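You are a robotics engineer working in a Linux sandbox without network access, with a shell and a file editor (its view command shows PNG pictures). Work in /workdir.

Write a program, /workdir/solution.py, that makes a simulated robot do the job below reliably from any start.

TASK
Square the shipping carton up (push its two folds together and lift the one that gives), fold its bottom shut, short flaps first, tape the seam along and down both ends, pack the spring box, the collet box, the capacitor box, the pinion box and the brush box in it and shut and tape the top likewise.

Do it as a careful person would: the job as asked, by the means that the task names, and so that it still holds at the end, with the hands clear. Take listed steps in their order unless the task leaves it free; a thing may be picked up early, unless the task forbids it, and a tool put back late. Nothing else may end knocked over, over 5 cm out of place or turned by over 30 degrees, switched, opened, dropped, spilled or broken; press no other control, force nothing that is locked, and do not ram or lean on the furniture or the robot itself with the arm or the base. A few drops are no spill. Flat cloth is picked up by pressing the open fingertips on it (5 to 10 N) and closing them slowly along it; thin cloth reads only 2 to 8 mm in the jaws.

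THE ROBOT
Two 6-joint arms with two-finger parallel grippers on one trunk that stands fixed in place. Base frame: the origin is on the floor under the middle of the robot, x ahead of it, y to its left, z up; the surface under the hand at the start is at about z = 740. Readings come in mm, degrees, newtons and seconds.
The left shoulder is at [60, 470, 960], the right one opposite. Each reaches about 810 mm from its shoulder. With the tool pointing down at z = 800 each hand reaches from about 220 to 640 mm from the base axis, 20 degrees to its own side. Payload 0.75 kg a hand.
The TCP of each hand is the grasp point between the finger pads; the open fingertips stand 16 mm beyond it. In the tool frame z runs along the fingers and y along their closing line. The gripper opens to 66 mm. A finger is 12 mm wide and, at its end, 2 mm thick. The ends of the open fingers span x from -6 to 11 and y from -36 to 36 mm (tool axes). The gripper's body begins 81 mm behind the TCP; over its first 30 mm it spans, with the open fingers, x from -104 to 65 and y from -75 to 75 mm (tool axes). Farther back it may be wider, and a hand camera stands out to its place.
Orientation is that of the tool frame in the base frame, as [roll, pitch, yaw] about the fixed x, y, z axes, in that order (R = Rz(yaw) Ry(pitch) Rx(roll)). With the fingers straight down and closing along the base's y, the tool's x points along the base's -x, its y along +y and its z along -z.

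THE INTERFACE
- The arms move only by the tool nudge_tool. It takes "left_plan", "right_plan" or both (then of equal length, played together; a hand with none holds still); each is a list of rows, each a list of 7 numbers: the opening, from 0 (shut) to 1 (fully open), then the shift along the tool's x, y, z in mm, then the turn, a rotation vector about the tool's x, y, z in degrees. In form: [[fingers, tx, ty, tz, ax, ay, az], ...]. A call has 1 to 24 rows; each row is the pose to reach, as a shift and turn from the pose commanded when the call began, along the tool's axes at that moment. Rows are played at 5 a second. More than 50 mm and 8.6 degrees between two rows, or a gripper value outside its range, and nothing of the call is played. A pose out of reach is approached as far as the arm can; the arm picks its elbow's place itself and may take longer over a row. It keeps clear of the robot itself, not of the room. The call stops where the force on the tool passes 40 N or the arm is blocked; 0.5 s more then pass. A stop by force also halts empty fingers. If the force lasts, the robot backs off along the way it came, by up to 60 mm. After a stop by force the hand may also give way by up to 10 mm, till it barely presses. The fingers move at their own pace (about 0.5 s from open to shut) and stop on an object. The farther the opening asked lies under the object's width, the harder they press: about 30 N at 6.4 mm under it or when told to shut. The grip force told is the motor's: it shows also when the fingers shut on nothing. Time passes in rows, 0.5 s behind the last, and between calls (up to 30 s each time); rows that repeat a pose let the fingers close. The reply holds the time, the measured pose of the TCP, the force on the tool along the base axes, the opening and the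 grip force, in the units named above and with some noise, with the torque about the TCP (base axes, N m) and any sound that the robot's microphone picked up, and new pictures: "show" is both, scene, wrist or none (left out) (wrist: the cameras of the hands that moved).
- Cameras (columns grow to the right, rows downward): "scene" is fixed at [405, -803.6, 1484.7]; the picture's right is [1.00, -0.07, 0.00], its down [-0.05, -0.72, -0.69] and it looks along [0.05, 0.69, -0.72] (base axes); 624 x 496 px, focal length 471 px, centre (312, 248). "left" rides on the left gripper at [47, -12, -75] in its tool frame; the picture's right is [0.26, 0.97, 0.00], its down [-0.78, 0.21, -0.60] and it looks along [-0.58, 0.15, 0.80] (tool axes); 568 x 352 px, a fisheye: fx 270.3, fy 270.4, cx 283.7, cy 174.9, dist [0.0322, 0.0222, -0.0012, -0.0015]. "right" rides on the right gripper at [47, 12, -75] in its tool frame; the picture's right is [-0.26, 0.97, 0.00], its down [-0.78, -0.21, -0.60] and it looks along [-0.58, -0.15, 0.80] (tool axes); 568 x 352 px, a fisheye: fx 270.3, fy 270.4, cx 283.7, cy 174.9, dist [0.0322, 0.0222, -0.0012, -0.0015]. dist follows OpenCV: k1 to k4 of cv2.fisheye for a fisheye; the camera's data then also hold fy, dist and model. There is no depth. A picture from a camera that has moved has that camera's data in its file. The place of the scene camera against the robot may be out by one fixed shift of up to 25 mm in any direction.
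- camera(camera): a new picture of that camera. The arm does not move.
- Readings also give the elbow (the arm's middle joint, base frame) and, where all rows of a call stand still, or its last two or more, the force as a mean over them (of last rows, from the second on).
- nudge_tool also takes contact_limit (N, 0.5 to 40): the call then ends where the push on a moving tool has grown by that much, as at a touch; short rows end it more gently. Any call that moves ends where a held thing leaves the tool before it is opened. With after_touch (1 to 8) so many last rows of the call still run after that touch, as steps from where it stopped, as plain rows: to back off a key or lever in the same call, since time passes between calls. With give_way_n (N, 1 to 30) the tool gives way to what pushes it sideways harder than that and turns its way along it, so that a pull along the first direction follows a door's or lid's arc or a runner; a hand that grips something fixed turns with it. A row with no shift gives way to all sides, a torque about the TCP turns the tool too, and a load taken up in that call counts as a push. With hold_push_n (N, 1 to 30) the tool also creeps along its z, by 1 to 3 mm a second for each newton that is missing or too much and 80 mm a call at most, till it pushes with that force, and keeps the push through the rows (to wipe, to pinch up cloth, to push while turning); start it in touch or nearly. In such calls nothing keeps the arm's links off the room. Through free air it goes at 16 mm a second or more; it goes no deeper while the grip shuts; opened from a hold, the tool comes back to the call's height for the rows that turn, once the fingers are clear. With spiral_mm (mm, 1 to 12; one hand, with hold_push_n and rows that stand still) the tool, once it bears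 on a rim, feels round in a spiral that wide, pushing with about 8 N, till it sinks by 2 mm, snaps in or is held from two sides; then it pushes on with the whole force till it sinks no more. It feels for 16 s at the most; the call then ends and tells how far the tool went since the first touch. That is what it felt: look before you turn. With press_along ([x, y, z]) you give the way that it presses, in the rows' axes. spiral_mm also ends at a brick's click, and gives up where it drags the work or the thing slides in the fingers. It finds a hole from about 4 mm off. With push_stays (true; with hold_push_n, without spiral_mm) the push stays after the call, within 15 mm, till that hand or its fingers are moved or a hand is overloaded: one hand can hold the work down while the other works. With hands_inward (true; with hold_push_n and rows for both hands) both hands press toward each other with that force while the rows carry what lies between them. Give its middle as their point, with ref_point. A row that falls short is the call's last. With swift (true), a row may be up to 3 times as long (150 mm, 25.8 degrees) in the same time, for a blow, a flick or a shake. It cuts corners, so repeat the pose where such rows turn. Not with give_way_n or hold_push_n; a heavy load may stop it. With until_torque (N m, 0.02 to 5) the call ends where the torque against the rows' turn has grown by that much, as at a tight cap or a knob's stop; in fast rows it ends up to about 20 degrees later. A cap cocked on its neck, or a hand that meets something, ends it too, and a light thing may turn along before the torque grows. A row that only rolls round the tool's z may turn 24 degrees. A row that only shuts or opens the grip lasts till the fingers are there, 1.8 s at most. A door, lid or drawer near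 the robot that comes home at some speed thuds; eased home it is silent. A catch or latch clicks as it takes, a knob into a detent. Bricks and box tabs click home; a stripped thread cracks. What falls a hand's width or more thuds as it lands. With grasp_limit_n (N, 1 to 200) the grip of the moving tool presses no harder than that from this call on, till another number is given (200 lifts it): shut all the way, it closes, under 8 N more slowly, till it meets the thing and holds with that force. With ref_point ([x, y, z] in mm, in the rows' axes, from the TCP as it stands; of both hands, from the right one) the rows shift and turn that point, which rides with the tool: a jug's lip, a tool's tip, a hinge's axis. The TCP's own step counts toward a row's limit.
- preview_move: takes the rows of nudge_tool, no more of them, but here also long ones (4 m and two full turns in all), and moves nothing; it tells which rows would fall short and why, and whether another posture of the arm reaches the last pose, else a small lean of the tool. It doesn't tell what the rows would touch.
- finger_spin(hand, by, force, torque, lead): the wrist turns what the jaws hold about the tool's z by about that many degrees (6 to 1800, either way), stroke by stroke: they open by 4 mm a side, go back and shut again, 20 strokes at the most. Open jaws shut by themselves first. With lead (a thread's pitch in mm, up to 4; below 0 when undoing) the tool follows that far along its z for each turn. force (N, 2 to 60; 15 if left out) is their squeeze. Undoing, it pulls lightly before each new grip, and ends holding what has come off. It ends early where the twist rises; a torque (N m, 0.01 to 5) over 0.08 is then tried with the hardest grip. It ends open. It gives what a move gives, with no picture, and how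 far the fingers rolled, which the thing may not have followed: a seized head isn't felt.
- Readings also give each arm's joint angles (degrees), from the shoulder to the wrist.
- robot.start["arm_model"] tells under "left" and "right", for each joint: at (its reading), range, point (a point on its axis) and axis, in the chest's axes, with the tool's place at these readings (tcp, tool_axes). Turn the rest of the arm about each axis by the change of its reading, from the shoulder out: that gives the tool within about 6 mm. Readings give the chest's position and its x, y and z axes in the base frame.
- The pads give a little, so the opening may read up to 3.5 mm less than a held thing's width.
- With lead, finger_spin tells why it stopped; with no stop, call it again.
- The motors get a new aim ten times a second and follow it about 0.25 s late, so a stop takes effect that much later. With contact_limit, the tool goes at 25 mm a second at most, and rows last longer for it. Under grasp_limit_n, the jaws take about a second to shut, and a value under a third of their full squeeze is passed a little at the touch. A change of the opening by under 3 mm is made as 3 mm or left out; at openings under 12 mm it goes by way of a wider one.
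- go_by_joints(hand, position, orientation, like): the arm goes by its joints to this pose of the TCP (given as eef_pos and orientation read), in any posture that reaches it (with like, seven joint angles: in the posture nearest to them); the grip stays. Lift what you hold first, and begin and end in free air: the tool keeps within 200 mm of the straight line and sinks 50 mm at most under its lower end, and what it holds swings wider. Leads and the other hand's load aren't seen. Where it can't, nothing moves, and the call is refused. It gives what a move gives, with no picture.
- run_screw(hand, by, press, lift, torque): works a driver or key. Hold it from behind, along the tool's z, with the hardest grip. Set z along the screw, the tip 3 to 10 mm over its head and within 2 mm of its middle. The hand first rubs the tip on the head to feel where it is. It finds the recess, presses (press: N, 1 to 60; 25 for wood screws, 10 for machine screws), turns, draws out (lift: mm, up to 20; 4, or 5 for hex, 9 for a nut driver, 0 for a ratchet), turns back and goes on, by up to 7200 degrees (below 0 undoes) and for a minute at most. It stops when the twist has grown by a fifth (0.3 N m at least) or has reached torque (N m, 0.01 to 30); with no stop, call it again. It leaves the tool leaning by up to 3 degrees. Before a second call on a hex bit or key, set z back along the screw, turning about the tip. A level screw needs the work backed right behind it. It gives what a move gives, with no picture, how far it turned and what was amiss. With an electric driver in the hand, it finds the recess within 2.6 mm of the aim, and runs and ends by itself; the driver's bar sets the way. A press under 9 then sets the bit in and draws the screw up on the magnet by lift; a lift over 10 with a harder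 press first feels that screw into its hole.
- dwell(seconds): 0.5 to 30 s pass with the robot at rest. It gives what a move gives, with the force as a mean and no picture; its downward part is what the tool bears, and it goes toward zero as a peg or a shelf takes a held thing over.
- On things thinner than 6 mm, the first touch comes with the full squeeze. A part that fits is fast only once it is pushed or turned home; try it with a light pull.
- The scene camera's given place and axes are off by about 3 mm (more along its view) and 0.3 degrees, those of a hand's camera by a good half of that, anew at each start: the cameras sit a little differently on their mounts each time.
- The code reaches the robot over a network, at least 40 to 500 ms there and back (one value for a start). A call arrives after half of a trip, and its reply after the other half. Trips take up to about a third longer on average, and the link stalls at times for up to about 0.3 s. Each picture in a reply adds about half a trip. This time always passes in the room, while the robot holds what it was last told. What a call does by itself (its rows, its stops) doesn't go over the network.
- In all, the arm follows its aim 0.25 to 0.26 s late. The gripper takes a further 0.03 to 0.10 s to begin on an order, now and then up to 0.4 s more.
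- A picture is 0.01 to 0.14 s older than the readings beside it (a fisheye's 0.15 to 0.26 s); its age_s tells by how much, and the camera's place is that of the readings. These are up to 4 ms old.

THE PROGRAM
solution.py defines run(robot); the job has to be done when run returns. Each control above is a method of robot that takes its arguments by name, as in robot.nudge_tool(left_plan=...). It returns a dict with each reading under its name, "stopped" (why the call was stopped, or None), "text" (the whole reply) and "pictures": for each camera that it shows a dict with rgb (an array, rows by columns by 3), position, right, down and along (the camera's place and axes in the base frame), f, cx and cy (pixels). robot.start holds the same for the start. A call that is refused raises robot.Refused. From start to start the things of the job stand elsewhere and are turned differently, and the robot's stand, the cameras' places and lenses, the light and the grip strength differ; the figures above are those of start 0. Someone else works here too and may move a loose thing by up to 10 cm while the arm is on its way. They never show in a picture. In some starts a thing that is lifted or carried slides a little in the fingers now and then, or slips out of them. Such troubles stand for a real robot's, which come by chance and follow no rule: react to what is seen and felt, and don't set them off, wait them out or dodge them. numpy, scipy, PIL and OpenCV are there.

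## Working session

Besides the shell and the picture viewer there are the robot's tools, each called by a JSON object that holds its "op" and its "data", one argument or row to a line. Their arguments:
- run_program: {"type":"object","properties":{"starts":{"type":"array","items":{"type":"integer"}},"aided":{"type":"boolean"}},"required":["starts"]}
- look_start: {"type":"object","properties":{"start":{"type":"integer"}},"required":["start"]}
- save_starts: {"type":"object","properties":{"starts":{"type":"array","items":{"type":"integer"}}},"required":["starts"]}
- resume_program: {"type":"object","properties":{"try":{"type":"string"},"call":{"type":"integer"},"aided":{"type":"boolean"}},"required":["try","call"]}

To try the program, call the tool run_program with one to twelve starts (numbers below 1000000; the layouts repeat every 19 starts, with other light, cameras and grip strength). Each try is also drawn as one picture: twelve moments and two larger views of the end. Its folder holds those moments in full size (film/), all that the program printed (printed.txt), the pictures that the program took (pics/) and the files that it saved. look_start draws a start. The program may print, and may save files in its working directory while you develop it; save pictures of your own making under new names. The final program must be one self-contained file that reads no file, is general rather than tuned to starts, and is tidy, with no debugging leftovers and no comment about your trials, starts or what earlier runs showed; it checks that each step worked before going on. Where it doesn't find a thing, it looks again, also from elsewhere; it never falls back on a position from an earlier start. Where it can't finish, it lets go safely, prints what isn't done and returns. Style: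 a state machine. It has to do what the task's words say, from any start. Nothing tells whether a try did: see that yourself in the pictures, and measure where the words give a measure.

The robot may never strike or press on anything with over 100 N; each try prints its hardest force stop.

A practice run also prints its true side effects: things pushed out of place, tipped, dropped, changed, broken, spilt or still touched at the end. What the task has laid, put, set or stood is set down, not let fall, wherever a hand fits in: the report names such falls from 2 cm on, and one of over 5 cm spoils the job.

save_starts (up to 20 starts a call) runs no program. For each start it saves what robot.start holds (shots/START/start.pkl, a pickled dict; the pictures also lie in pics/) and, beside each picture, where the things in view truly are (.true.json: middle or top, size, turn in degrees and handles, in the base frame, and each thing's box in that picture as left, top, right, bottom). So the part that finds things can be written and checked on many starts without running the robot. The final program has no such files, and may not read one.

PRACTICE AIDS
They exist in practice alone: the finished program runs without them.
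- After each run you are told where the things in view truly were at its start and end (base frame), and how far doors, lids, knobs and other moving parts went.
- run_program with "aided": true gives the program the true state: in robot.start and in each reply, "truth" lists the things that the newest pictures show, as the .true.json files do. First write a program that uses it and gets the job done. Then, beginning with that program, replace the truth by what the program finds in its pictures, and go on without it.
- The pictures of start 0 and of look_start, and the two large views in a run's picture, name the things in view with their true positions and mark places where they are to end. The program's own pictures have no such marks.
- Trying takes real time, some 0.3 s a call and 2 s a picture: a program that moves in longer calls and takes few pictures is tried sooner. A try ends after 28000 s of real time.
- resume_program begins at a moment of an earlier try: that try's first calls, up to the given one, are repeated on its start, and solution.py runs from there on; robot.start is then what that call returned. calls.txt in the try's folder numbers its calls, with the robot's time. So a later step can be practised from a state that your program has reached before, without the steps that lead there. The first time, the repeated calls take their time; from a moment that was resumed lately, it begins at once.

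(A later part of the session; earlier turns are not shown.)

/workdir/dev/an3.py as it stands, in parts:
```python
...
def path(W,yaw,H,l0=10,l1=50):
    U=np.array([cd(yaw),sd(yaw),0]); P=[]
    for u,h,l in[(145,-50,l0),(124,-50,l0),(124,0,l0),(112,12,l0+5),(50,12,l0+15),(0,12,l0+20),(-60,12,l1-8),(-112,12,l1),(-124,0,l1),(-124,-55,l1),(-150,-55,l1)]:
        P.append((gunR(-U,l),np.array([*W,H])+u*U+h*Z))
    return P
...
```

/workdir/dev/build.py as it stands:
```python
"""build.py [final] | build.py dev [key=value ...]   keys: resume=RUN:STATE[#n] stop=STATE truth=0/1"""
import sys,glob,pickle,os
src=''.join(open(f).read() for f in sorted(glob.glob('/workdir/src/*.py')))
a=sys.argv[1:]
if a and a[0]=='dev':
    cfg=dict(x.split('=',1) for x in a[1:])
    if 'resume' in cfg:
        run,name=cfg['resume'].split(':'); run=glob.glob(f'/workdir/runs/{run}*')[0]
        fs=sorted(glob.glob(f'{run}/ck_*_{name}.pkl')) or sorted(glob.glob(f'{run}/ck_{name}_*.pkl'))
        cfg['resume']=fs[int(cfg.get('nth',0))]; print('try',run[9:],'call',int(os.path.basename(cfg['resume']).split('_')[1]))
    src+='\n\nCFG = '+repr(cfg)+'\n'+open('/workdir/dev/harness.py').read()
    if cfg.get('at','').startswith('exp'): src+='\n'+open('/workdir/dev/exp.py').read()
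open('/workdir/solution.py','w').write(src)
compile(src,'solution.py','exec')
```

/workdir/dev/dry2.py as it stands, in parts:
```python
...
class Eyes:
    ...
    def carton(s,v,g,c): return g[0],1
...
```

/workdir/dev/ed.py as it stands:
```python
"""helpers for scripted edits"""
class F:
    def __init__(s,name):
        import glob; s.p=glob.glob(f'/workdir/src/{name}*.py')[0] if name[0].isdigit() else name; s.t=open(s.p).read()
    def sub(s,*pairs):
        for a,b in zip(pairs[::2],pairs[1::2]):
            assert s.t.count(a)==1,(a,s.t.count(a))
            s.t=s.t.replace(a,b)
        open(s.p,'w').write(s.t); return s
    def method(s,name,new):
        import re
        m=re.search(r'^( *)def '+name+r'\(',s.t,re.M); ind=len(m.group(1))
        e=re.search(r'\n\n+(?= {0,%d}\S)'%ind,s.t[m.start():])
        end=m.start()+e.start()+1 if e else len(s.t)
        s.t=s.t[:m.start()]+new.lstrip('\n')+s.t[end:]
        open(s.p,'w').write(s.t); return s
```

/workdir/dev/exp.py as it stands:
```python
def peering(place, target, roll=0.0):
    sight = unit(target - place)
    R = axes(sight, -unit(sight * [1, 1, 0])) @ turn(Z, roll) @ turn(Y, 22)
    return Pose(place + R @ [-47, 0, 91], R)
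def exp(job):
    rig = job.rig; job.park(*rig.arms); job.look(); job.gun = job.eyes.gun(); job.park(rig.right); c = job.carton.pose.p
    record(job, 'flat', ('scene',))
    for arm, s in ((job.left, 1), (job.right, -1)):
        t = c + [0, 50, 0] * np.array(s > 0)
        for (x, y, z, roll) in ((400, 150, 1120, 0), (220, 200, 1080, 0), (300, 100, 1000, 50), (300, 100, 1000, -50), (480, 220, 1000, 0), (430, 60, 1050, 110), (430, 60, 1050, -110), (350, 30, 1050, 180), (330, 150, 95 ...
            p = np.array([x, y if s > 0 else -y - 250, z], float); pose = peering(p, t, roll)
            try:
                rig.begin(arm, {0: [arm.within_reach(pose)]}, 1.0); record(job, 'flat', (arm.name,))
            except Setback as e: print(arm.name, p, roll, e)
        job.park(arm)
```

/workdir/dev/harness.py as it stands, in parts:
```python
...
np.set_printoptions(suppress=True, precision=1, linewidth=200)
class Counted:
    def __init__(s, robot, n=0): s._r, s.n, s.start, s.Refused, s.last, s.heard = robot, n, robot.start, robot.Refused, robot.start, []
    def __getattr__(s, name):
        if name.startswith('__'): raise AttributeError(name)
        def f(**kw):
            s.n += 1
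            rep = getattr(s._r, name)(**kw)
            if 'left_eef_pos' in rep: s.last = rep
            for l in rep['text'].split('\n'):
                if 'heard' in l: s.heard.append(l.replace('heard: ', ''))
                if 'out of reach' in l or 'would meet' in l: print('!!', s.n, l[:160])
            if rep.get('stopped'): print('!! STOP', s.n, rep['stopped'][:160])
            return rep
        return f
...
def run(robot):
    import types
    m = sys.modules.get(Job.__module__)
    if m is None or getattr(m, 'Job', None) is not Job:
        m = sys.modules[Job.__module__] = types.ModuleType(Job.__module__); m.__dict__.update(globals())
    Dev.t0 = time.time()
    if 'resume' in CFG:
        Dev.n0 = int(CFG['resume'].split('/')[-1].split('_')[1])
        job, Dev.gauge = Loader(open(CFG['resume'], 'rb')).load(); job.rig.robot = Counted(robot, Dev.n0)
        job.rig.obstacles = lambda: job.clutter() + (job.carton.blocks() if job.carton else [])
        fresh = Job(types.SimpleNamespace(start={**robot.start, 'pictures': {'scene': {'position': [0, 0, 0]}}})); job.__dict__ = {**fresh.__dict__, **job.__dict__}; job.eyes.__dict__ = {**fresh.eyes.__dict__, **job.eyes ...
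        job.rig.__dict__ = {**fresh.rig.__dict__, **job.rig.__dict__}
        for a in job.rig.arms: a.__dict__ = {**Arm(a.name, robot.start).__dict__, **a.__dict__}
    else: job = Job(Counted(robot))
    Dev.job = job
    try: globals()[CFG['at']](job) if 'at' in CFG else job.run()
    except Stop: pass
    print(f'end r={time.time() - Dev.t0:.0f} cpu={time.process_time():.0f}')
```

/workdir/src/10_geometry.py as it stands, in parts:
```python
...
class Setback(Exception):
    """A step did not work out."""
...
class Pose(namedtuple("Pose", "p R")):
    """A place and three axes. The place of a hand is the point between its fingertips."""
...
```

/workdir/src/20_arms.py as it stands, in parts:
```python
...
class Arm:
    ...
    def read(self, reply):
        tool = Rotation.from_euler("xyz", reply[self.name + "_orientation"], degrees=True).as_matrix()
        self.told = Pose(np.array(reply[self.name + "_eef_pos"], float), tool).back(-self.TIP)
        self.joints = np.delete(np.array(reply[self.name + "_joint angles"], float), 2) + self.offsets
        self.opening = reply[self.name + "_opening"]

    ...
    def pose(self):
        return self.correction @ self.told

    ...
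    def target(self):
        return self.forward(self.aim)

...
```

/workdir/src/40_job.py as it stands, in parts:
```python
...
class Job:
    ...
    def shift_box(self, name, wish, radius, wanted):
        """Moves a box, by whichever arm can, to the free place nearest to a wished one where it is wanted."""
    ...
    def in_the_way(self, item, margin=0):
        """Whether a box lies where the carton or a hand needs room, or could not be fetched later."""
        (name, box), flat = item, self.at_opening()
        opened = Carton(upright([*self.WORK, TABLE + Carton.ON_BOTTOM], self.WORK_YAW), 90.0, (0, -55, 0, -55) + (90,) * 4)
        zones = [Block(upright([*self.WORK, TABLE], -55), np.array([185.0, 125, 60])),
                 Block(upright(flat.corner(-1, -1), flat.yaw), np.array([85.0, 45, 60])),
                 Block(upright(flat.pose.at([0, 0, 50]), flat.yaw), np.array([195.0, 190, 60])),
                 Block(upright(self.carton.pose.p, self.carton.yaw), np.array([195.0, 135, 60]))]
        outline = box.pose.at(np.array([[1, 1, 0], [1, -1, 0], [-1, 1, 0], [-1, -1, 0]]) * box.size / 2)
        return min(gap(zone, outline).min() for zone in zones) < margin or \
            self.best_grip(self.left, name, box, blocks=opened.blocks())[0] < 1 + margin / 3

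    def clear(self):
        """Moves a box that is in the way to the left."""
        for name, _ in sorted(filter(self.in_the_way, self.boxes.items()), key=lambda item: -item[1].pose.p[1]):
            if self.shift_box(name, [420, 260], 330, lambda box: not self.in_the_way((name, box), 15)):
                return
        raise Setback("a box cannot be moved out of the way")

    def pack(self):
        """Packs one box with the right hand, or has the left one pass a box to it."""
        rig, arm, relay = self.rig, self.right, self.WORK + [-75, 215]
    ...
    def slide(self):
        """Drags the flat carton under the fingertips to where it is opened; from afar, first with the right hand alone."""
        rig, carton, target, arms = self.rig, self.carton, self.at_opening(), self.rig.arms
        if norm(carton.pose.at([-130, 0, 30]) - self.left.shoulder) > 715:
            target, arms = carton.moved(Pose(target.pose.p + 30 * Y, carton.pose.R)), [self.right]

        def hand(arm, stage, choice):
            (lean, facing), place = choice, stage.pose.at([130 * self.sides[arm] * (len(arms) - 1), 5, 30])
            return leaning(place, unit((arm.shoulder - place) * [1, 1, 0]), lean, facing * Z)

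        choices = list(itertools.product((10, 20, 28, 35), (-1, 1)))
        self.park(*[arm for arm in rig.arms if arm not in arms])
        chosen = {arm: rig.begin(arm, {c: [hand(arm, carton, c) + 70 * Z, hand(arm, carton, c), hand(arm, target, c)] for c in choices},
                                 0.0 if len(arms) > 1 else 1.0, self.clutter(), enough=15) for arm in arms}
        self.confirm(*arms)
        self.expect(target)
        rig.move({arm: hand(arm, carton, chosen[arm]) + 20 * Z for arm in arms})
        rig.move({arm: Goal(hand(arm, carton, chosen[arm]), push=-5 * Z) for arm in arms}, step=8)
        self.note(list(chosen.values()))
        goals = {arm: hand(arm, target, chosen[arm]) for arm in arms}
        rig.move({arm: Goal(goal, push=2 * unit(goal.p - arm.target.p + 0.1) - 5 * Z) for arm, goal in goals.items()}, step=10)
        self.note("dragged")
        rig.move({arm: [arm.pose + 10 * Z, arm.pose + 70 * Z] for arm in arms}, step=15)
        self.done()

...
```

View /tmp/m.png

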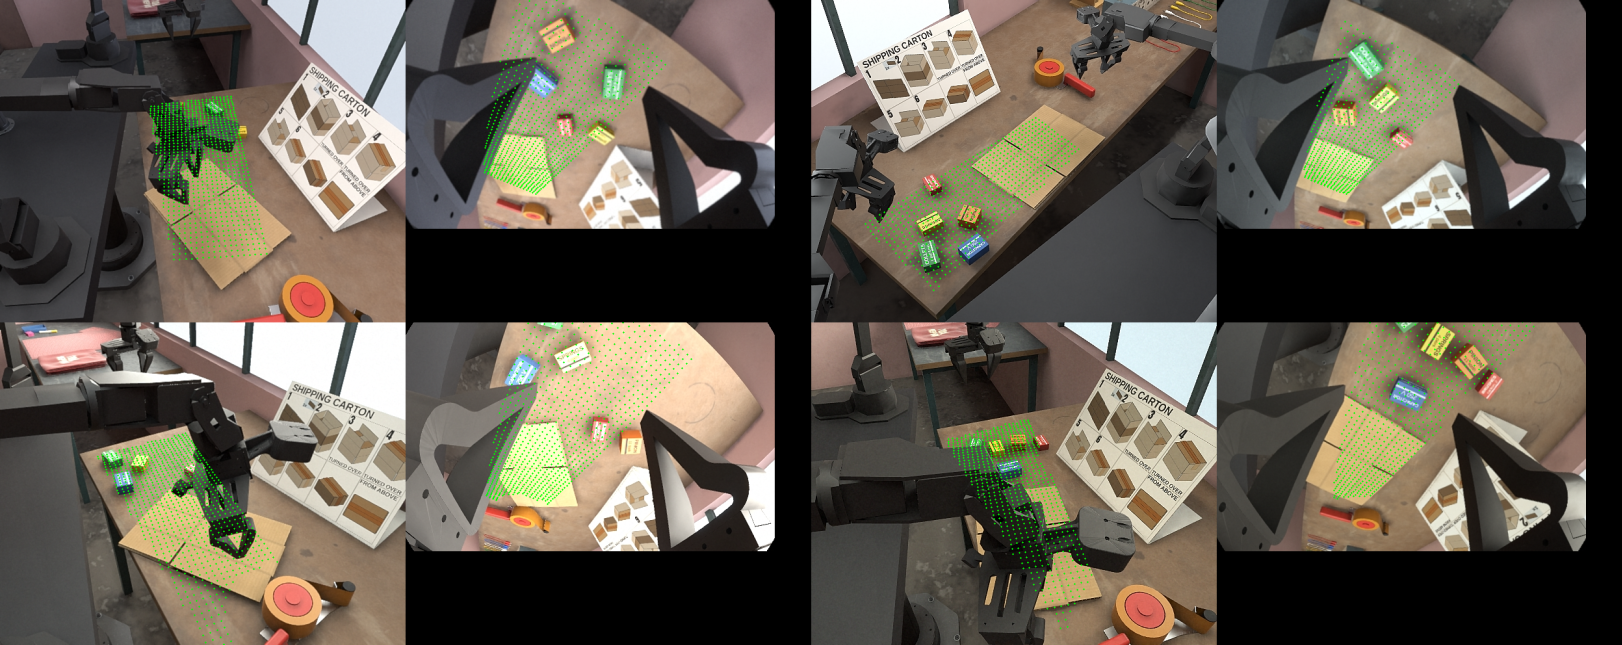

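```bash
cd /workdir; (STOP=place timeout 280 python dev/dry2.py 12,0,1,2,4,6,7,8,9 2>&1 | cut -c1-120 > /tmp/d1.txt &  STOP=place timeout 280 python dev/dry2.py 10,11,13,14,15,16,17,3,5 2>&1 | cut -c1-120 > /tmp/d2.txt; wait); cat /tmp/d1.txt /tmp/d2.txt | awk '/^start/{printf "\n%s: ",$0;next} /:/{printf "[%s] ",$0;next} {printf "%s ",$1}'; ONLY=pack timeout 250 python dev/dry2.py 12 2>&1 | cut -c1-150; python dev/build.py dev
```

```text
start 12: survey seek clear clear clear slide clear clear clear open_up 
start 0: survey seek clear clear clear slide slide open_up 
start 1: survey seek clear slide slide open_up 
start 2: survey seek clear clear clear slide open_up 
start 4: survey seek clear clear clear clear slide open_up 
start 6: survey seek clear open_up 
start 7: survey seek clear clear clear slide clear slide open_up 
start 8: survey seek clear slide open_up 
start 9: survey seek clear clear clear slide open_up 
start 10: survey seek open_up 
start 11: survey seek clear slide open_up 
start 13: survey seek clear clear clear slide open_up 
start 14: survey seek clear open_up 
start 15: survey seek clear slide open_up 
start 16: survey seek clear clear slide slide open_up 
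start 17: survey seek clear clear slide open_up 
start 3: survey seek clear clear open_up 
start 5: survey seek clear clear clear slide open_up start 12
pack          lz=-26 [('picked', 'capacitor', (0, 0, 0)), ('down', 'capacitor')] 0s
pack          rz=-15 [('picked', 'capacitor', (0, 11, 12)), ('down', 'capacitor')] 0s
pack          lz=-27 [('picked', 'collet', (0, 0, 0)), ('down', 'collet')] 0s
pack          rlim=5 rz=-16 [('picked', 'collet', (0, 11, 12)), ('down', 'collet')] 0s
pack          lz=-24 [('picked', 'pinion', (0, 0, 0)), ('down', 'pinion')] 0s
pack          rlim=0 rz=-17 [('picked', 'pinion', (3, -10, 0)), ('down', 'pinion')] 0s
pack          lz=-29 [('picked', 'spring', (0, 0, 0)), ('down', 'spring')] 0s
pack          rcart=14 rz=-18 [('picked', 'spring', (0, 19, 0)), ('down', 'spring')] 0s
pack          llim=4 lz=-30 [('picked', 'brush', (0, 0, 0)), ('down', 'brush')] 0s
pack          rcart=12 rz=-19 [('picked', 'brush', (0, 19, 0)), ('down', 'brush')] 0s
The carton is packed, shut and taped.
```

```bash
cd /workdir; cat > /tmp/e.py <<'E'
import sys,json; sys.path.insert(0,'/workdir/dev')
from ed import F
f=F('40')
f.sub("Pose(target.pose.p + 30 * Y, carton.pose.R)","Pose(target.pose.p + 12 * Y, carton.pose.R)")
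f.method('clear','''
    def clear(self):
        """Moves a box that is in the way to the left."""
        boxes = sorted(filter(self.in_the_way, self.boxes.items()), key=lambda item: -item[1].pose.p[1])
        for margin, (name, _) in itertools.product((28, 10), boxes):
            if self.shift_box(name, [420, 260], 330, lambda box: not self.in_the_way((name, box), margin)):
                return
        raise Setback("a box cannot be moved out of the way")
''')
f.sub("< 1 + margin / 3","< 1 + margin / 5")
F('/workdir/dev/harness.py').sub("""    print(f'end r=""","""    print('\\n' * 0 + f'end r=""")
E
python /tmp/e.py; python - <<'E'
import re
p='/workdir/dev/harness.py'; t=open(p).read()
# log to a file; print only a short digest so that replies stay small
if 'LOG = ' not in t:
    t=t.replace("class Counted:","""import builtins
LOG = open('log.txt', 'w', buffering=1)
def print(*a, **k):
    builtins.print(*a, **k, file=LOG); s = ' '.join(map(str, a))
    if not s.startswith(('#', '   ', '==')): builtins.print(s[:140])
class Counted:""",1)
    open(p,'w').write(t)
E
python dev/build.py dev
```

```text
(no output)
```

{"op": "run_program", "data": {
  "starts": [0,5,12,18],
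  "aided": true
}}

```text
start 0: the program ran to its end; ended at 1099 s after 431 calls; force stops 0; side effects: none; picture: runs/090_start0/film.png
truly, at the start (base frame, mm): shipping carton middle [422.0, -254.0, 742.0], turned -56.0 degrees; spring box middle [583.0, 19.0, 753.0], turned 175.0 degrees; shipping carton inside top [387.0, -278.0, 818.0], turned -56.0 degrees; collet box middle [509.0, 152.0, 755.0], turned 123.0 degrees; capacitor box middle [377.0, 64.0, 756.0], turned 170.0 degrees; pinion box middle [358.0, 172.0, 758.0], turned -117.0 degrees; brush box middle [491.0, -15.0, 752.0], turned 129.0 degrees; shipping carton left bottom flap middle [334.0, -271.0, 748.0], turned to 0.0 degrees (shut 90.0, open 0.0); shipping carton front bottom flap middle [350.0, -302.0, 742.0], turned to 0.0 degrees (shut 90.0, open 0.0); shipping carton left wall middle [402.0, -225.0, 748.0], turned to 2.0 degrees (shut 90.0, open 0.0); shipping carton left top flap middle [471.0, -179.0, 748.0], turned to 0.0 degrees (shut 90.0, open 0.0); shipping carton front top flap middle [494.0, -206.0, 742.0], turned to 0.0 degrees (shut 90.0, open 0.0); shipping carton back bottom flap middle [433.0, -427.0, 751.0], turned to 0.0 degrees (shut 90.0, open 0.0); shipping carton back wall middle [505.0, -379.0, 751.0], turned to 178.0 degrees (shut 90.0, open 0.0); shipping carton right bottom flap middle [456.0, -454.0, 744.0], turned to -0.0 degrees (shut 90.0, open 0.0); shipping carton right wall middle [524.0, -408.0, 744.0], turned to 2.0 degrees (shut 90.0, open 0.0)
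truly, at the end (base frame, mm): shipping carton middle [396.0, -217.0, 864.0], turned -40.0 degrees; spring box middle [513.0, 258.0, 753.0], turned 40.0 degrees; collet box middle [509.0, 152.0, 755.0], turned 123.0 degrees; capacitor box middle [416.0, 242.0, 756.0], turned 0.0 degrees; pinion box middle [358.0, 172.0, 758.0], turned -117.0 degrees; brush box middle [300.0, 226.0, 752.0], turned 0.0 degrees; shipping carton front bottom flap middle [415.0, -194.0, 936.0], turned to 52.1 degrees (shut 90.0, open 0.0); shipping carton left bottom flap middle [388.0, -110.0, 910.0], turned to 86.8 degrees (shut 90.0, open 0.0); shipping carton left wall middle [359.0, -86.0, 864.0], turned to 90.3 degrees (shut 90.0, open 0.0); shipping carton right bottom flap middle [501.0, -205.0, 910.0], turned to 87.4 degrees (shut 90.0, open 0.0); shipping carton back bottom flap middle [491.0, -101.0, 950.0], turned to 5.2 degrees (shut 90.0, open 0.0); shipping carton front top flap middle [396.0, -217.0, 778.0], turned to 0.2 degrees (shut 90.0, open 0.0); shipping carton right wall middle [531.0, -229.0, 864.0], turned to 90.3 degrees (shut 90.0, open 0.0); shipping carton back wall middle [494.0, -98.0, 864.0], turned to 89.7 degrees (shut 90.0, open 0.0); shipping carton left top flap middle [359.0, -86.0, 782.0], turned to -0.0 degrees (shut 90.0, open 0.0); shipping carton right top flap middle [531.0, -229.0, 782.0], turned to 0.1 degrees (shut 90.0, open 0.0)
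truly, parts that move: shipping carton left bottom flap turns from 90 (shut) to 0 (open) degrees: 0 at the start, -1.3 to 141.8 on the way, 86.8 at the end; shipping carton front bottom flap turns from 90 (shut) to 0 (open) degrees: 0 at the start, -6.9 to 90.3 on the way, 52.1 at the end; shipping carton left wall turns from 90 (shut) to 0 (open) degrees: 2 at the start, 2 to 135 on the way, 90.3 at the end; shipping carton left top flap turns from 90 (shut) to 0 (open) degrees: 0 at the start, 0 to 0 on the way, -0 at the end; shipping carton front top flap turns from 90 (shut) to 0 (open) degrees: 0 at the start, -2.4 to 10.1 on the way, 0.2 at the end; shipping carton back bottom flap turns from 90 (shut) to 0 (open) degrees: 0 at the start, -4.2 to 17.1 on the way, 5.2 at the end; shipping carton back wall turns from 90 (shut) to 0 (open) degrees: 178 at the start, 45 to 178 on the way, 89.7 at the end; shipping carton right bottom flap turns from 90 (shut) to 0 (open) degrees: -0 at the start, -2.4 to 143.5 on the way, 87.4 at the end
Giving up at 'fold_long': the bottom is not shut and taped; the spring box is not packed; the collet box is not packed; the capacitor box is
end r=780 cpu=36

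start 5: the program ran to its end; ended at 1784 s after 717 calls; force stops 0; side effects: none; picture: runs/090_start5/film.png
truly, at the start (base frame, mm): shipping carton middle [411.0, -121.0, 742.0], turned -48.0 degrees; spring box middle [374.0, 194.0, 753.0], turned 61.0 degrees; shipping carton inside top [380.0, -150.0, 818.0], turned -48.0 degrees; collet box middle [292.0, 251.0, 755.0], turned -73.0 degrees; capacitor box middle [305.0, 105.0, 756.0], turned 89.0 degrees; pinion box middle [607.0, 109.0, 758.0], turned -51.0 degrees; brush box middle [522.0, 89.0, 752.0], turned -60.0 degrees; shipping carton left bottom flap middle [326.0, -151.0, 748.0], turned to 0.0 degrees (shut 90.0, open 0.0); shipping carton left wall middle [387.0, -95.0, 748.0], turned to 2.0 degrees (shut 90.0, open 0.0); shipping carton front bottom flap middle [347.0, -179.0, 742.0], turned to 0.0 degrees (shut 90.0, open 0.0); shipping carton left top flap middle [448.0, -40.0, 748.0], turned to 0.0 degrees (shut 90.0, open 0.0); shipping carton front top flap middle [474.0, -63.0, 742.0], turned to 0.0 degrees (shut 90.0, open 0.0); shipping carton back bottom flap middle [448.0, -290.0, 751.0], turned to 0.0 degrees (shut 90.0, open 0.0); shipping carton back wall middle [512.0, -232.0, 751.0], turned to 178.0 degrees (shut 90.0, open 0.0); shipping carton right bottom flap middle [475.0, -313.0, 744.0], turned to -0.0 degrees (shut 90.0, open 0.0); shipping carton back top flap middle [576.0, -174.0, 751.0], turned to 0.0 degrees (shut 90.0, open 0.0)
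truly, at the end (base frame, mm): shipping carton middle [642.0, -34.0, 782.0], turned -49.0 degrees; spring box middle [409.0, 265.0, 753.0], turned 2.0 degrees; collet box middle [292.0, 251.0, 755.0], turned -73.0 degrees; capacitor box middle [500.0, 265.0, 756.0], turned 42.0 degrees; pinion box middle [414.0, 335.0, 758.0], turned -180.0 degrees; brush box middle [614.0, 104.0, 752.0], turned -64.0 degrees; shipping carton back wall middle [549.0, -123.0, 867.0], turned to 92.4 degrees (shut 90.0, open 0.0); shipping carton back top flap middle [598.0, -81.0, 913.0], turned to 47.3 degrees (shut 90.0, open 0.0); shipping carton back bottom flap middle [539.0, -133.0, 790.0], turned to 52.7 degrees (shut 90.0, open 0.0); shipping carton left wall middle [522.0, 5.0, 824.0], turned to 87.6 degrees (shut 90.0, open 0.0); shipping carton left top flap middle [556.0, 35.0, 893.0], turned to 0.1 degrees (shut 90.0, open 0.0)
truly, parts that move: shipping carton left bottom flap turns from 90 (shut) to 0 (open) degrees: 0 at the start, -1.5 to 141.2 on the way, 88.8 at the end; shipping carton left wall turns from 90 (shut) to 0 (open) degrees: 2 at the start, 2 to 135 on the way, 87.6 at the end; shipping carton front bottom flap turns from 90 (shut) to 0 (open) degrees: 0 at the start, -1.8 to 90.3 on the way, 56.6 at the end; shipping carton left top flap turns from 90 (shut) to 0 (open) degrees: 0 at the start, -0.9 to 0.1 on the way, 0.1 at the end; shipping carton front top flap turns from 90 (shut) to 0 (open) degrees: 0 at the start, -0.8 to 11.4 on the way, 0.5 at the end; shipping carton back bottom flap turns from 90 (shut) to 0 (open) degrees: 0 at the start, -10.6 to 90.7 on the way, 52.7 at the end; shipping carton back wall turns from 90 (shut) to 0 (open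) degrees: 178 at the start, 45 to 178 on the way, 92.4 at the end; shipping carton right bottom flap turns from 90 (shut) to 0 (open) degrees: -0 at the start, -4.3 to 142.2 on the way, 88.7 at the end
seek: a box is not in sight
seek: a box is not in sight
clear: the fingers have missed the brush box
take_gun: the tape gun is not where it was
tape: the tape does not take
place: the fingers have missed the flap
inspect: the carton is not in sight
place: the fingers have missed the flap
inspect: the carton is not in sight
place: the fingers have missed the flap
inspect: the carton is not in sight
inspect: the carton is not in sight
place: the fingers have missed the flap
place: the fingers have missed the flap
place: the right arm finds no way to do that there
Giving up at 'place': the spring box is not packed; the collet box is not packed; the capacitor box is not packed; the pinion box is not pac
end r=1206 cpu=63

start 12: the program ran to its end; ended at 988 s after 392 calls; force stops 0; side effects: none; picture: runs/090_start12/film.png
truly, at the start (base frame, mm): shipping carton middle [449.0, -268.0, 742.0], turned -82.0 degrees; spring box middle [457.0, 69.0, 753.0], turned 81.0 degrees; shipping carton inside top [407.0, -275.0, 818.0], turned -82.0 degrees; collet box middle [375.0, 127.0, 755.0], turned -21.0 degrees; capacitor box middle [316.0, 30.0, 756.0], turned 90.0 degrees; pinion box middle [400.0, -22.0, 758.0], turned 121.0 degrees; brush box middle [567.0, -12.0, 752.0], turned 170.0 degrees; shipping carton back wall middle [470.0, -417.0, 751.0], turned to 178.0 degrees (shut 90.0, open 0.0); shipping carton back bottom flap middle [385.0, -429.0, 751.0], turned to 0.0 degrees (shut 90.0, open 0.0); shipping carton back top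 flap middle [556.0, -404.0, 751.0], turned to 0.0 degrees (shut 90.0, open 0.0); shipping carton front bottom flap middle [363.0, -281.0, 742.0], turned to 0.0 degrees (shut 90.0, open 0.0); shipping carton left wall middle [444.0, -234.0, 748.0], turned to 2.0 degrees (shut 90.0, open 0.0); shipping carton left bottom flap middle [362.0, -246.0, 748.0], turned to 0.0 degrees (shut 90.0, open 0.0); shipping carton front top flap middle [534.0, -256.0, 742.0], turned to 0.0 degrees (shut 90.0, open 0.0); shipping carton left top flap middle [525.0, -222.0, 748.0], turned to 0.0 degrees (shut 90.0, open 0.0); red tape gun middle [676.0, -638.0, 769.0], turned 2.0 degrees
truly, at the end (base frame, mm): shipping carton middle [355.0, -127.0, 864.0], turned -67.0 degrees; spring box middle [424.0, 184.0, 753.0], turned 1.0 degrees; collet box middle [375.0, 127.0, 755.0], turned -21.0 degrees; capacitor box middle [517.0, 200.0, 756.0], turned 0.0 degrees; pinion box middle [291.0, 172.0, 758.0], turned 0.0 degrees; brush box middle [560.0, 77.0, 752.0], turned 170.0 degrees; shipping carton left wall middle [383.0, 6.0, 864.0], turned to 89.8 degrees (shut 90.0, open 0.0); shipping carton left bottom flap middle [397.0, -29.0, 910.0], turned to 87.1 degrees (shut 90.0, open 0.0); shipping carton right wall middle [470.0, -200.0, 864.0], turned to 89.8 degrees (shut 90.0, open 0.0); shipping carton right bottom flap middle [455.0, -165.0, 910.0], turned to 87.3 degrees (shut 90.0, open 0.0); shipping carton back bottom flap middle [469.0, -79.0, 935.0], turned to 52.8 degrees (shut 90.0, open 0.0); shipping carton left top flap middle [383.0, 5.0, 782.0], turned to 1.2 degrees (shut 90.0, open 0.0); shipping carton back wall middle [497.0, -67.0, 864.0], turned to 90.2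 degrees (shut 90.0, open 0.0); shipping carton front bottom flap middle [379.0, -117.0, 940.0], turned to 42.4 degrees (shut 90.0, open 0.0); shipping carton right top flap middle [470.0, -200.0, 782.0], turned to 0.0 degrees (shut 90.0, open 0.0); shipping carton back top flap middle [495.0, -68.0, 778.0], turned to 3.0 degrees (shut 90.0, open 0.0)
truly, parts that move: shipping carton back wall turns from 90 (shut) to 0 (open) degrees: 178 at the start, 45 to 178 on the way, 90.2 at the end; shipping carton back bottom flap turns from 90 (shut) to 0 (open) degrees: 0 at the start, -7.3 to 90.7 on the way, 52.8 at the end; shipping carton back top flap turns from 90 (shut) to 0 (open) degrees: 0 at the start, -5.8 to 8.8 on the way, 3 at the end; shipping carton front bottom flap turns from 90 (shut) to 0 (open) degrees: 0 at the start, -1.5 to 90.3 on the way, 42.4 at the end; shipping carton left wall turns from 90 (shut) to 0 (open) degrees: 2 at the start, 2 to 135 on the way, 89.8 at the end; shipping carton left bottom flap turns from 90 (shut) to 0 (open) degrees: 0 at the start, -6.1 to 141.7 on the way, 87.1 at the end; shipping carton front top flap turns from 90 (shut) to 0 (open) degrees: 0 at the start, -3.5 to 11.9 on the way, -0.8 at the end; shipping carton left top flap turns from 90 (shut) to 0 (open) degrees: 0 at the start, -0.3 to 1.4 on the way, 1.2 at the end
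clear: the fingers have missed the brush box
tape: the tape does not take
!! STOP 375 stopped in row 8 (right hand): the held thing left the tool; the commanded pose is now the measured one
put_gun: stopped in row 8 (right hand): the held thing left the tool; the commanded pose is now the measured one
take_gun: the right arm is too short
take_gun: the right arm is too short
take_gun: the right arm is too short
take_gun: the right arm is too short
Giving up at 'take_gun': the bottom is not shut and taped; the spring box is not packed; the collet box is not packed; the capacitor box is 
end r=655 cpu=27

start 18: the program ran to its end; ended at 997 s after 399 calls; force stops 0; side effects: none; picture: runs/090_start18/film.png
truly, at the start (base frame, mm): shipping carton middle [463.0, -45.0, 742.0], turned -90.0 degrees; spring box middle [440.0, 269.0, 753.0], turned -82.0 degrees; shipping carton inside top [421.0, -45.0, 818.0], turned -90.0 degrees; collet box middle [370.0, 283.0, 755.0], turned -106.0 degrees; capacitor box middle [462.0, 148.0, 756.0], turned -169.0 degrees; pinion box middle [515.0, 281.0, 758.0], turned -7.0 degrees; brush box middle [593.0, 277.0, 752.0], turned 98.0 degrees; shipping carton front bottom flap middle [377.0, -44.0, 742.0], turned to 0.0 degrees (shut 90.0, open 0.0); shipping carton back bottom flap middle [376.0, -194.0, 751.0], turned to 0.0 degrees (shut 90.0, open 0.0); shipping carton left bottom flap middle [381.0, -9.0, 748.0], turned to 0.0 degrees (shut 90.0, open 0.0); shipping carton right bottom flap middle [380.0, -229.0, 744.0], turned to -0.0 degrees (shut 90.0, open 0.0); shipping carton left wall middle [463.0, -10.0, 748.0], turned to 2.0 degrees (shut 90.0, open 0.0); shipping carton back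 wall middle [462.0, -195.0, 751.0], turned to 178.0 degrees (shut 90.0, open 0.0); shipping carton right wall middle [462.0, -230.0, 744.0], turned to 2.0 degrees (shut 90.0, open 0.0); shipping carton front top flap middle [550.0, -45.0, 742.0], turned to 0.0 degrees (shut 90.0, open 0.0); shipping carton left top flap middle [546.0, -10.0, 748.0], turned to 0.0 degrees (shut 90.0, open 0.0)
truly, at the end (base frame, mm): shipping carton middle [390.0, -214.0, 864.0], turned -46.0 degrees; spring box middle [440.0, 269.0, 753.0], turned -82.0 degrees; shipping carton inside top [445.0, -160.0, 906.0], turned -46.0 degrees; collet box middle [370.0, 283.0, 755.0], turned -106.0 degrees; capacitor box middle [360.0, 199.0, 756.0], turned -119.0 degrees; pinion box middle [515.0, 281.0, 758.0], turned -7.0 degrees; brush box middle [593.0, 277.0, 752.0], turned 98.0 degrees; shipping carton front bottom flap middle [390.0, -214.0, 950.0], turned to 0.2 degrees (shut 90.0, open 0.0); shipping carton left bottom flap middle [393.0, -108.0, 920.0], turned to 71.8 degrees (shut 90.0, open 0.0); shipping carton left wall middle [368.0, -81.0, 864.0], turned to 88.6 degrees (shut 90.0, open 0.0); shipping carton right bottom flap middle [499.0, -213.0, 911.0], turned to 85.2 degrees (shut 90.0, open 0.0); shipping carton back bottom flap middle [502.0, -109.0, 950.0], turned to 1.4 degrees (shut 90.0, open 0.0); shipping carton front top flap middle [390.0, -214.0, 778.0], turned to -0.3 degrees (shut 90.0, open 0.0); shipping carton right wall middle [525.0, -241.0, 864.0], turned to 88.6 degrees (shut 90.0, open 0.0); shipping carton back wall middle [503.0, -109.0, 864.0], turned to 91.4 degrees (shut 90.0, open 0.0); shipping carton left top flap middle [368.0, -81.0,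 782.0], turned to 0.0 degrees (shut 90.0, open 0.0)
truly, parts that move: shipping carton front bottom flap turns from 90 (shut) to 0 (open) degrees: 0 at the start, -2.5 to 9.5 on the way, 0.2 at the end; shipping carton back bottom flap turns from 90 (shut) to 0 (open) degrees: 0 at the start, -9.2 to 10.2 on the way, 1.4 at the end; shipping carton left bottom flap turns from 90 (shut) to 0 (open) degrees: 0 at the start, -1.8 to 115.2 on the way, 71.8 at the end; shipping carton right bottom flap turns from 90 (shut) to 0 (open) degrees: -0 at the start, -3.9 to 142.5 on the way, 85.2 at the end; shipping carton left wall turns from 90 (shut) to 0 (open) degrees: 2 at the start, 2 to 135 on the way, 88.6 at the end; shipping carton back wall turns from 90 (shut) to 0 (open) degrees: 178 at the start, 45 to 178 on the way, 91.4 at the end; shipping carton right wall turns from 90 (shut) to 0 (open) degrees: 2 at the start, 2 to 135 on the way, 88.6 at the end; shipping carton front top flap turns from 90 (shut) to 0 (open) degrees: 0 at the start, -4.5 to 1.4 on the way, -0.3 at the end
inspect: the carton is not in sight
inspect: the carton is not in sight
inspect: the carton is not in sight
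!! STOP 221 stopped in row 6 (left hand): the arm was blocked; the commanded pose is now the measured one
fold_long: stopped in row 6 (left hand): the arm was blocked; the commanded pose is now the measured one
!! STOP 258 stopped in row 7 (left hand): the arm was blocked; the commanded pose is now the measured one
fold_long: stopped in row 7 (left hand): the arm was blocked; the commanded pose is now the measured one
!! STOP 296 stopped in row 7 (left hand): the arm was blocked; the commanded pose is now the measured one
fold_long: stopped in row 7 (left hand): the arm was blocked; the commanded pose is now the measured one
!! STOP 334 stopped in row 7 (left hand): the arm was blocked; the commanded pose is now the measured one
fold_long: stopped in row 7 (left hand): the arm was blocked; the commanded pose is now the measured one
!! STOP 372 stopped in row 6 (left hand): the arm was blocked; the commanded pose is now the measured one
fold_long: stopped in row 6 (left hand): the arm was blocked; the commanded pose is now the measured one
Giving up at 'fold_long': the bottom is not shut and taped; the spring box is not packed; the collet box is not packed; the capacitor box is
end r=680 cpu=44
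```

```bash
cd /workdir; sed -n '/ open_up/,$p' runs/090_start18/log.txt | cut -c1-150 | head -75
```

```text
== #80 t=200 r=117 open_up
   locate 0.95 d[ 0 -1  0] y-0 w0 b0/0/0/0  C[463 -88 747] y-91 t0 w2 b0/0/0/0 
#88 ('down', 411) l[-2  3 -4]o2 r[-2 -3 -2]o14 C[463 -88 746] y-91 t0 w2 b0/0/0/0
#89 ('touch', 10) l[0 0 0]o3 r[  1 -11   1]o15 C[463 -88 747] y-91 t0 w2 b0/0/0/0
#90 ('touch', -10) l[-5 -7  1]o2 r[-6 13  0]o14 C[462 -89 747] y-91 t0 w2 b0/0/0/0
#91 ('pushed', -17) l[ 0 -1  0]o0 r[ 1 -5 -1]o11 C[462 -87 759] y-91 t0 w12 b0/0/0/0
#92 ('45', -57) l[ 1  2 -1]o0 r[ 3 -6  1]o23 C[467 -63 800] y-92 t0 w48 b0/0/0/0
#93 95 l[ 1  3 -1]o1 r[  8 -22 -11]o22 C[471 -51 825] y-92 t2 w122 b0/0/0/0
#95 let go l[ 1  2 -1]o2 r[0 1 2]o24 C[466 -79 814] y-93 t6 w57 b0/0/0/0
   carton 0.44 d[  4  12 -14] y4 w-20 b6/-3/15/-4  C[ 458 -150  814] y-90 t0 w68 b0/0/0/0 3s
inspect: the carton is not in sight
   carton 0.39 d[ -5 -22 -17] y-0 w-23 b5/16/-1/12  C[ 458 -150  814] y-90 t0 w68 b0/0/0/0 3s
inspect: the carton is not in sight
   carton 0.50 d[  0  66 -20] y-1 w-26 b0/-4/3/-4  C[ 458 -150  814] y-90 t0 w68 b0/0/0/0 3s
inspect: the carton is not in sight
   carton 0.93 d[1 3 0] y-0 w-1 b21/0/0/0  C[ 458 -150  814] y-90 t0 w68 b0/0/0/3 
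== #116 t=295 r=183 place
   locate 0.91 d[ 1  1 -1] y-1 w-1 b24/-1/0/-12  C[ 458 -150  814] y-90 t0 w68 b0/0/0/0 
#124 (25, -40, -55, 1) r[0 1 6]o66 C[ 458 -150  814] y-90 t0 w68 b0/0/0/0
#125 around r[-1  0  0]o66 
#127 pinched r[ 1 -1 -1]o3 C[ 439 -148  839] y-92 t14 w63 b0/-9/-1/0
#129 carried r[-1  0  4]o2 C[ 453 -168  872] y-45 t4 w74 b0/-2/-2/0
   carton 0.93 d[3 2 0] y-1 w1 b1/5/2/-2  C[ 451 -171  864] y-43 t0 w74 b0/1/-2/0 
== #138 t=350 r=214 square_up
#142 [(50, 1), (0, 1)] l[-1 -1  8]o36 r[ 1 -1  7]o36 C[ 451 -171  864] y-43 t0 w74 b0/1/-2/0
   locate 0.94 d[2 4 0] y-0 w0 b0/3/1/-2  C[ 451 -171  864] y-43 t0 w74 b0/1/-2/0 
#150 pinched l[ 0 -1  2]o3 r[-1  0 -1]o3 C[ 443 -164  871] y-43 t5 w74 b0/3/5/0
#151 90 l[  2   3 -11]o2 r[-2  0 -2]o2 C[ 440 -147  879] y-45 t7 w89 b0/1/1/3
#152 138 l[ -3   1 -11]o2 r[  2  -1 -10]o4 C[ 383 -124  875] y-46 t10 w135 b-4/-3/1/8
#153 held l[ -4   2 -11]o2 r[ 0 -1 -8]o4 C[ 382 -123  876] y-46 t10 w135 b-4/-3/1/8
#154 down l[7 3 3]o2 r[0 2 5]o3 C[ 443 -147  875] y-46 t5 w89 b-2/2/0/3
   carton 0.93 d[3 2 0] y-1 w2 b-0/5/-0/-4  C[ 434 -137  864] y-52 t0 w87 b-1/1/-2/0 
== #162 t=425 r=264 crease_short
#164 (24, -16, -1) r[-1 -2  3]o47 C[ 434 -137  864] y-52 t0 w87 b-1/1/-2/0
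   locate 0.93 d[4 4 0] y-1 w1 b-0/4/-1/-3  C[ 434 -137  864] y-52 t0 w87 b-1/1/-2/0 
#169 rolled r[ 2 -4  1]o2 C[ 434 -135  865] y-52 t1 w87 b-1/1/56/-1
   carton 0.92 d[2 2 0] y-1 w1 b-0/4/4/-3  C[ 435 -134  864] y-52 t0 w87 b-1/1/32/-1 
== #178 t=473 r=295 crease_short
#180 (-24, 8, 1) r[-2  0  3]o46 C[ 435 -134  864] y-52 t0 w87 b-1/1/32/-1
   locate 0.94 d[1 3 0] y-1 w1 b-0/3/2/-2  C[ 435 -134  864] y-52 t0 w87 b-1/1/32/-1 
#185 rolled r[-3  3  1]o3 C[ 433 -135  864] y-52 t0 w87 b56/-0/32/-1
   carton 0.92 d[3 2 0] y-1 w1 b1/4/3/-2  C[ 435 -135  864] y-52 t0 w87 b31/-0/32/-1 
== #194 t=523 r=327 fold_short
   locate 0.83 d[1 2 0] y0 w0 b1/1/3/1  C[ 435 -135  864] y-52 t0 w87 b31/-0/32/-1 
#203 deep l[10  0 30]o0 r[ 5 -4  8]o0 C[ 441 -133  864] y-53 t0 w87 b142/1/113/-2
   carton 0.93 d[3 2 0] y-1 w1 b-1/3/1/-2  C[ 435 -131  864] y-53 t0 w88 b86/1/72/-2 
== #211 t=577 r=362 fold_long
#213 [(-50, 15), (25, 25)] l[0 0 8]o0 r[0 0 0]o0 C[ 435 -131  864] y-53 t0 w88 b86/1/72/-2
   locate 0.94 d[2 2 0] y-1 w2 b-1/2/0/-1  C[ 435 -131  864] y-53 t0 w88 b86/1/72/-2 
#220 (0, 30) l[37 27 -8]o0 r[-12   4   3]o0 C[ 442 -104  864] y-39 t0 w90 b86/9/72/10
!! STOP 221 stopped in row 6 (left hand): the arm was blocked; the commanded pose is now the measured one
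fold_long: stopped in row 6 (left hand): the arm was blocked; the commanded pose is now the measured one
   carton 0.92 d[2 3 0] y-1 w1 b-1/1/1/-2  C[430 -77 864] y-31 t0 w90 b86/1/72/2 
== #231 t=620 r=395 place
   locate 0.90 d[1 2 0] y-0 w1 b-0/1/3/-0  C[430 -77 864] y-31 t0 w90 b86/1/72/2 
#235 (0, 0, 0, 1) r[-1  0  3]o66 C[430 -77 864] y-31 t0 w90 b86/1/72/2
#236 around r[0 0 4]o66 
#238 pinched r[0 0 3]o2 C[432 -75 864] y-32 t0 w90 b86/1/72/0
#239 carried r[ 0  0 -1]o2 C[ 445 -163  866] y-45 t1 w90 b86/1/72/-1
   carton 0.93 d[2 1 0] y-1 w1 b-1/2/1/-1  C[ 446 -162  864] y-46 t0 w90 b86/1/72/0 
== #247 t=659 r=424 fold_long
#251 [(-50, 15), (25, 25)] l[-1  0 10]o0 r[-1  1  1]o0 C[ 446 -162  864] y-46 t0 w90 b86/1/72/0
   locate 0.91 d[1 1 0] y-1 w2 b-1/1/0/-1  C[ 446 -162  864] y-46 t0 w90 b86/1/72/0 
#257 (0, 30) l[38 26 -1]o0 r[-6 -2  1]o0 C[ 453 -138  864] y-32 t0 w90 b86/10/72/8
!! STOP 258 stopped in row 7 (left hand): the arm was blocked; the commanded pose is now the measured one
fold_long: stopped in row 7 (left hand): the arm was blocked; the commanded pose is now the measured one
   carton 0.90 d[2 2 0] y-0 w1 b-0/2/2/-2  C[ 441 -114  864] y-24 t0 w88 b86/1/72/1 
== #269 t=705 r=457 place
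   locate 0.90 d[1 2 0] y-0 w2 b0/2/1/-1  C[ 441 -114  864] y-24 t0 w88 b86/1/72/1 
#273 (0, 0, 0, 1) r[-2 -1  3]o66 C[ 441 -114  864] y-24 t0 w88 b86/1/72/1
#274 around r[0 1 4]o66 
#276 pinched r[0 0 2]o2 C[ 442 -112  864] y-24 t0 w88 b85/1/72/0
#277 carried r[ 0  0 -1]o2 C[ 443 -162  867] y-45 t2 w88 b85/1/72/-2
   carton 0.90 d[2 0 0] y-0 w1 b-1/2/1/-1  C[ 445 -161  864] y-45 t0 w88 b85/1/72/-0 
== #285 t=744 r=486 fold_long
```

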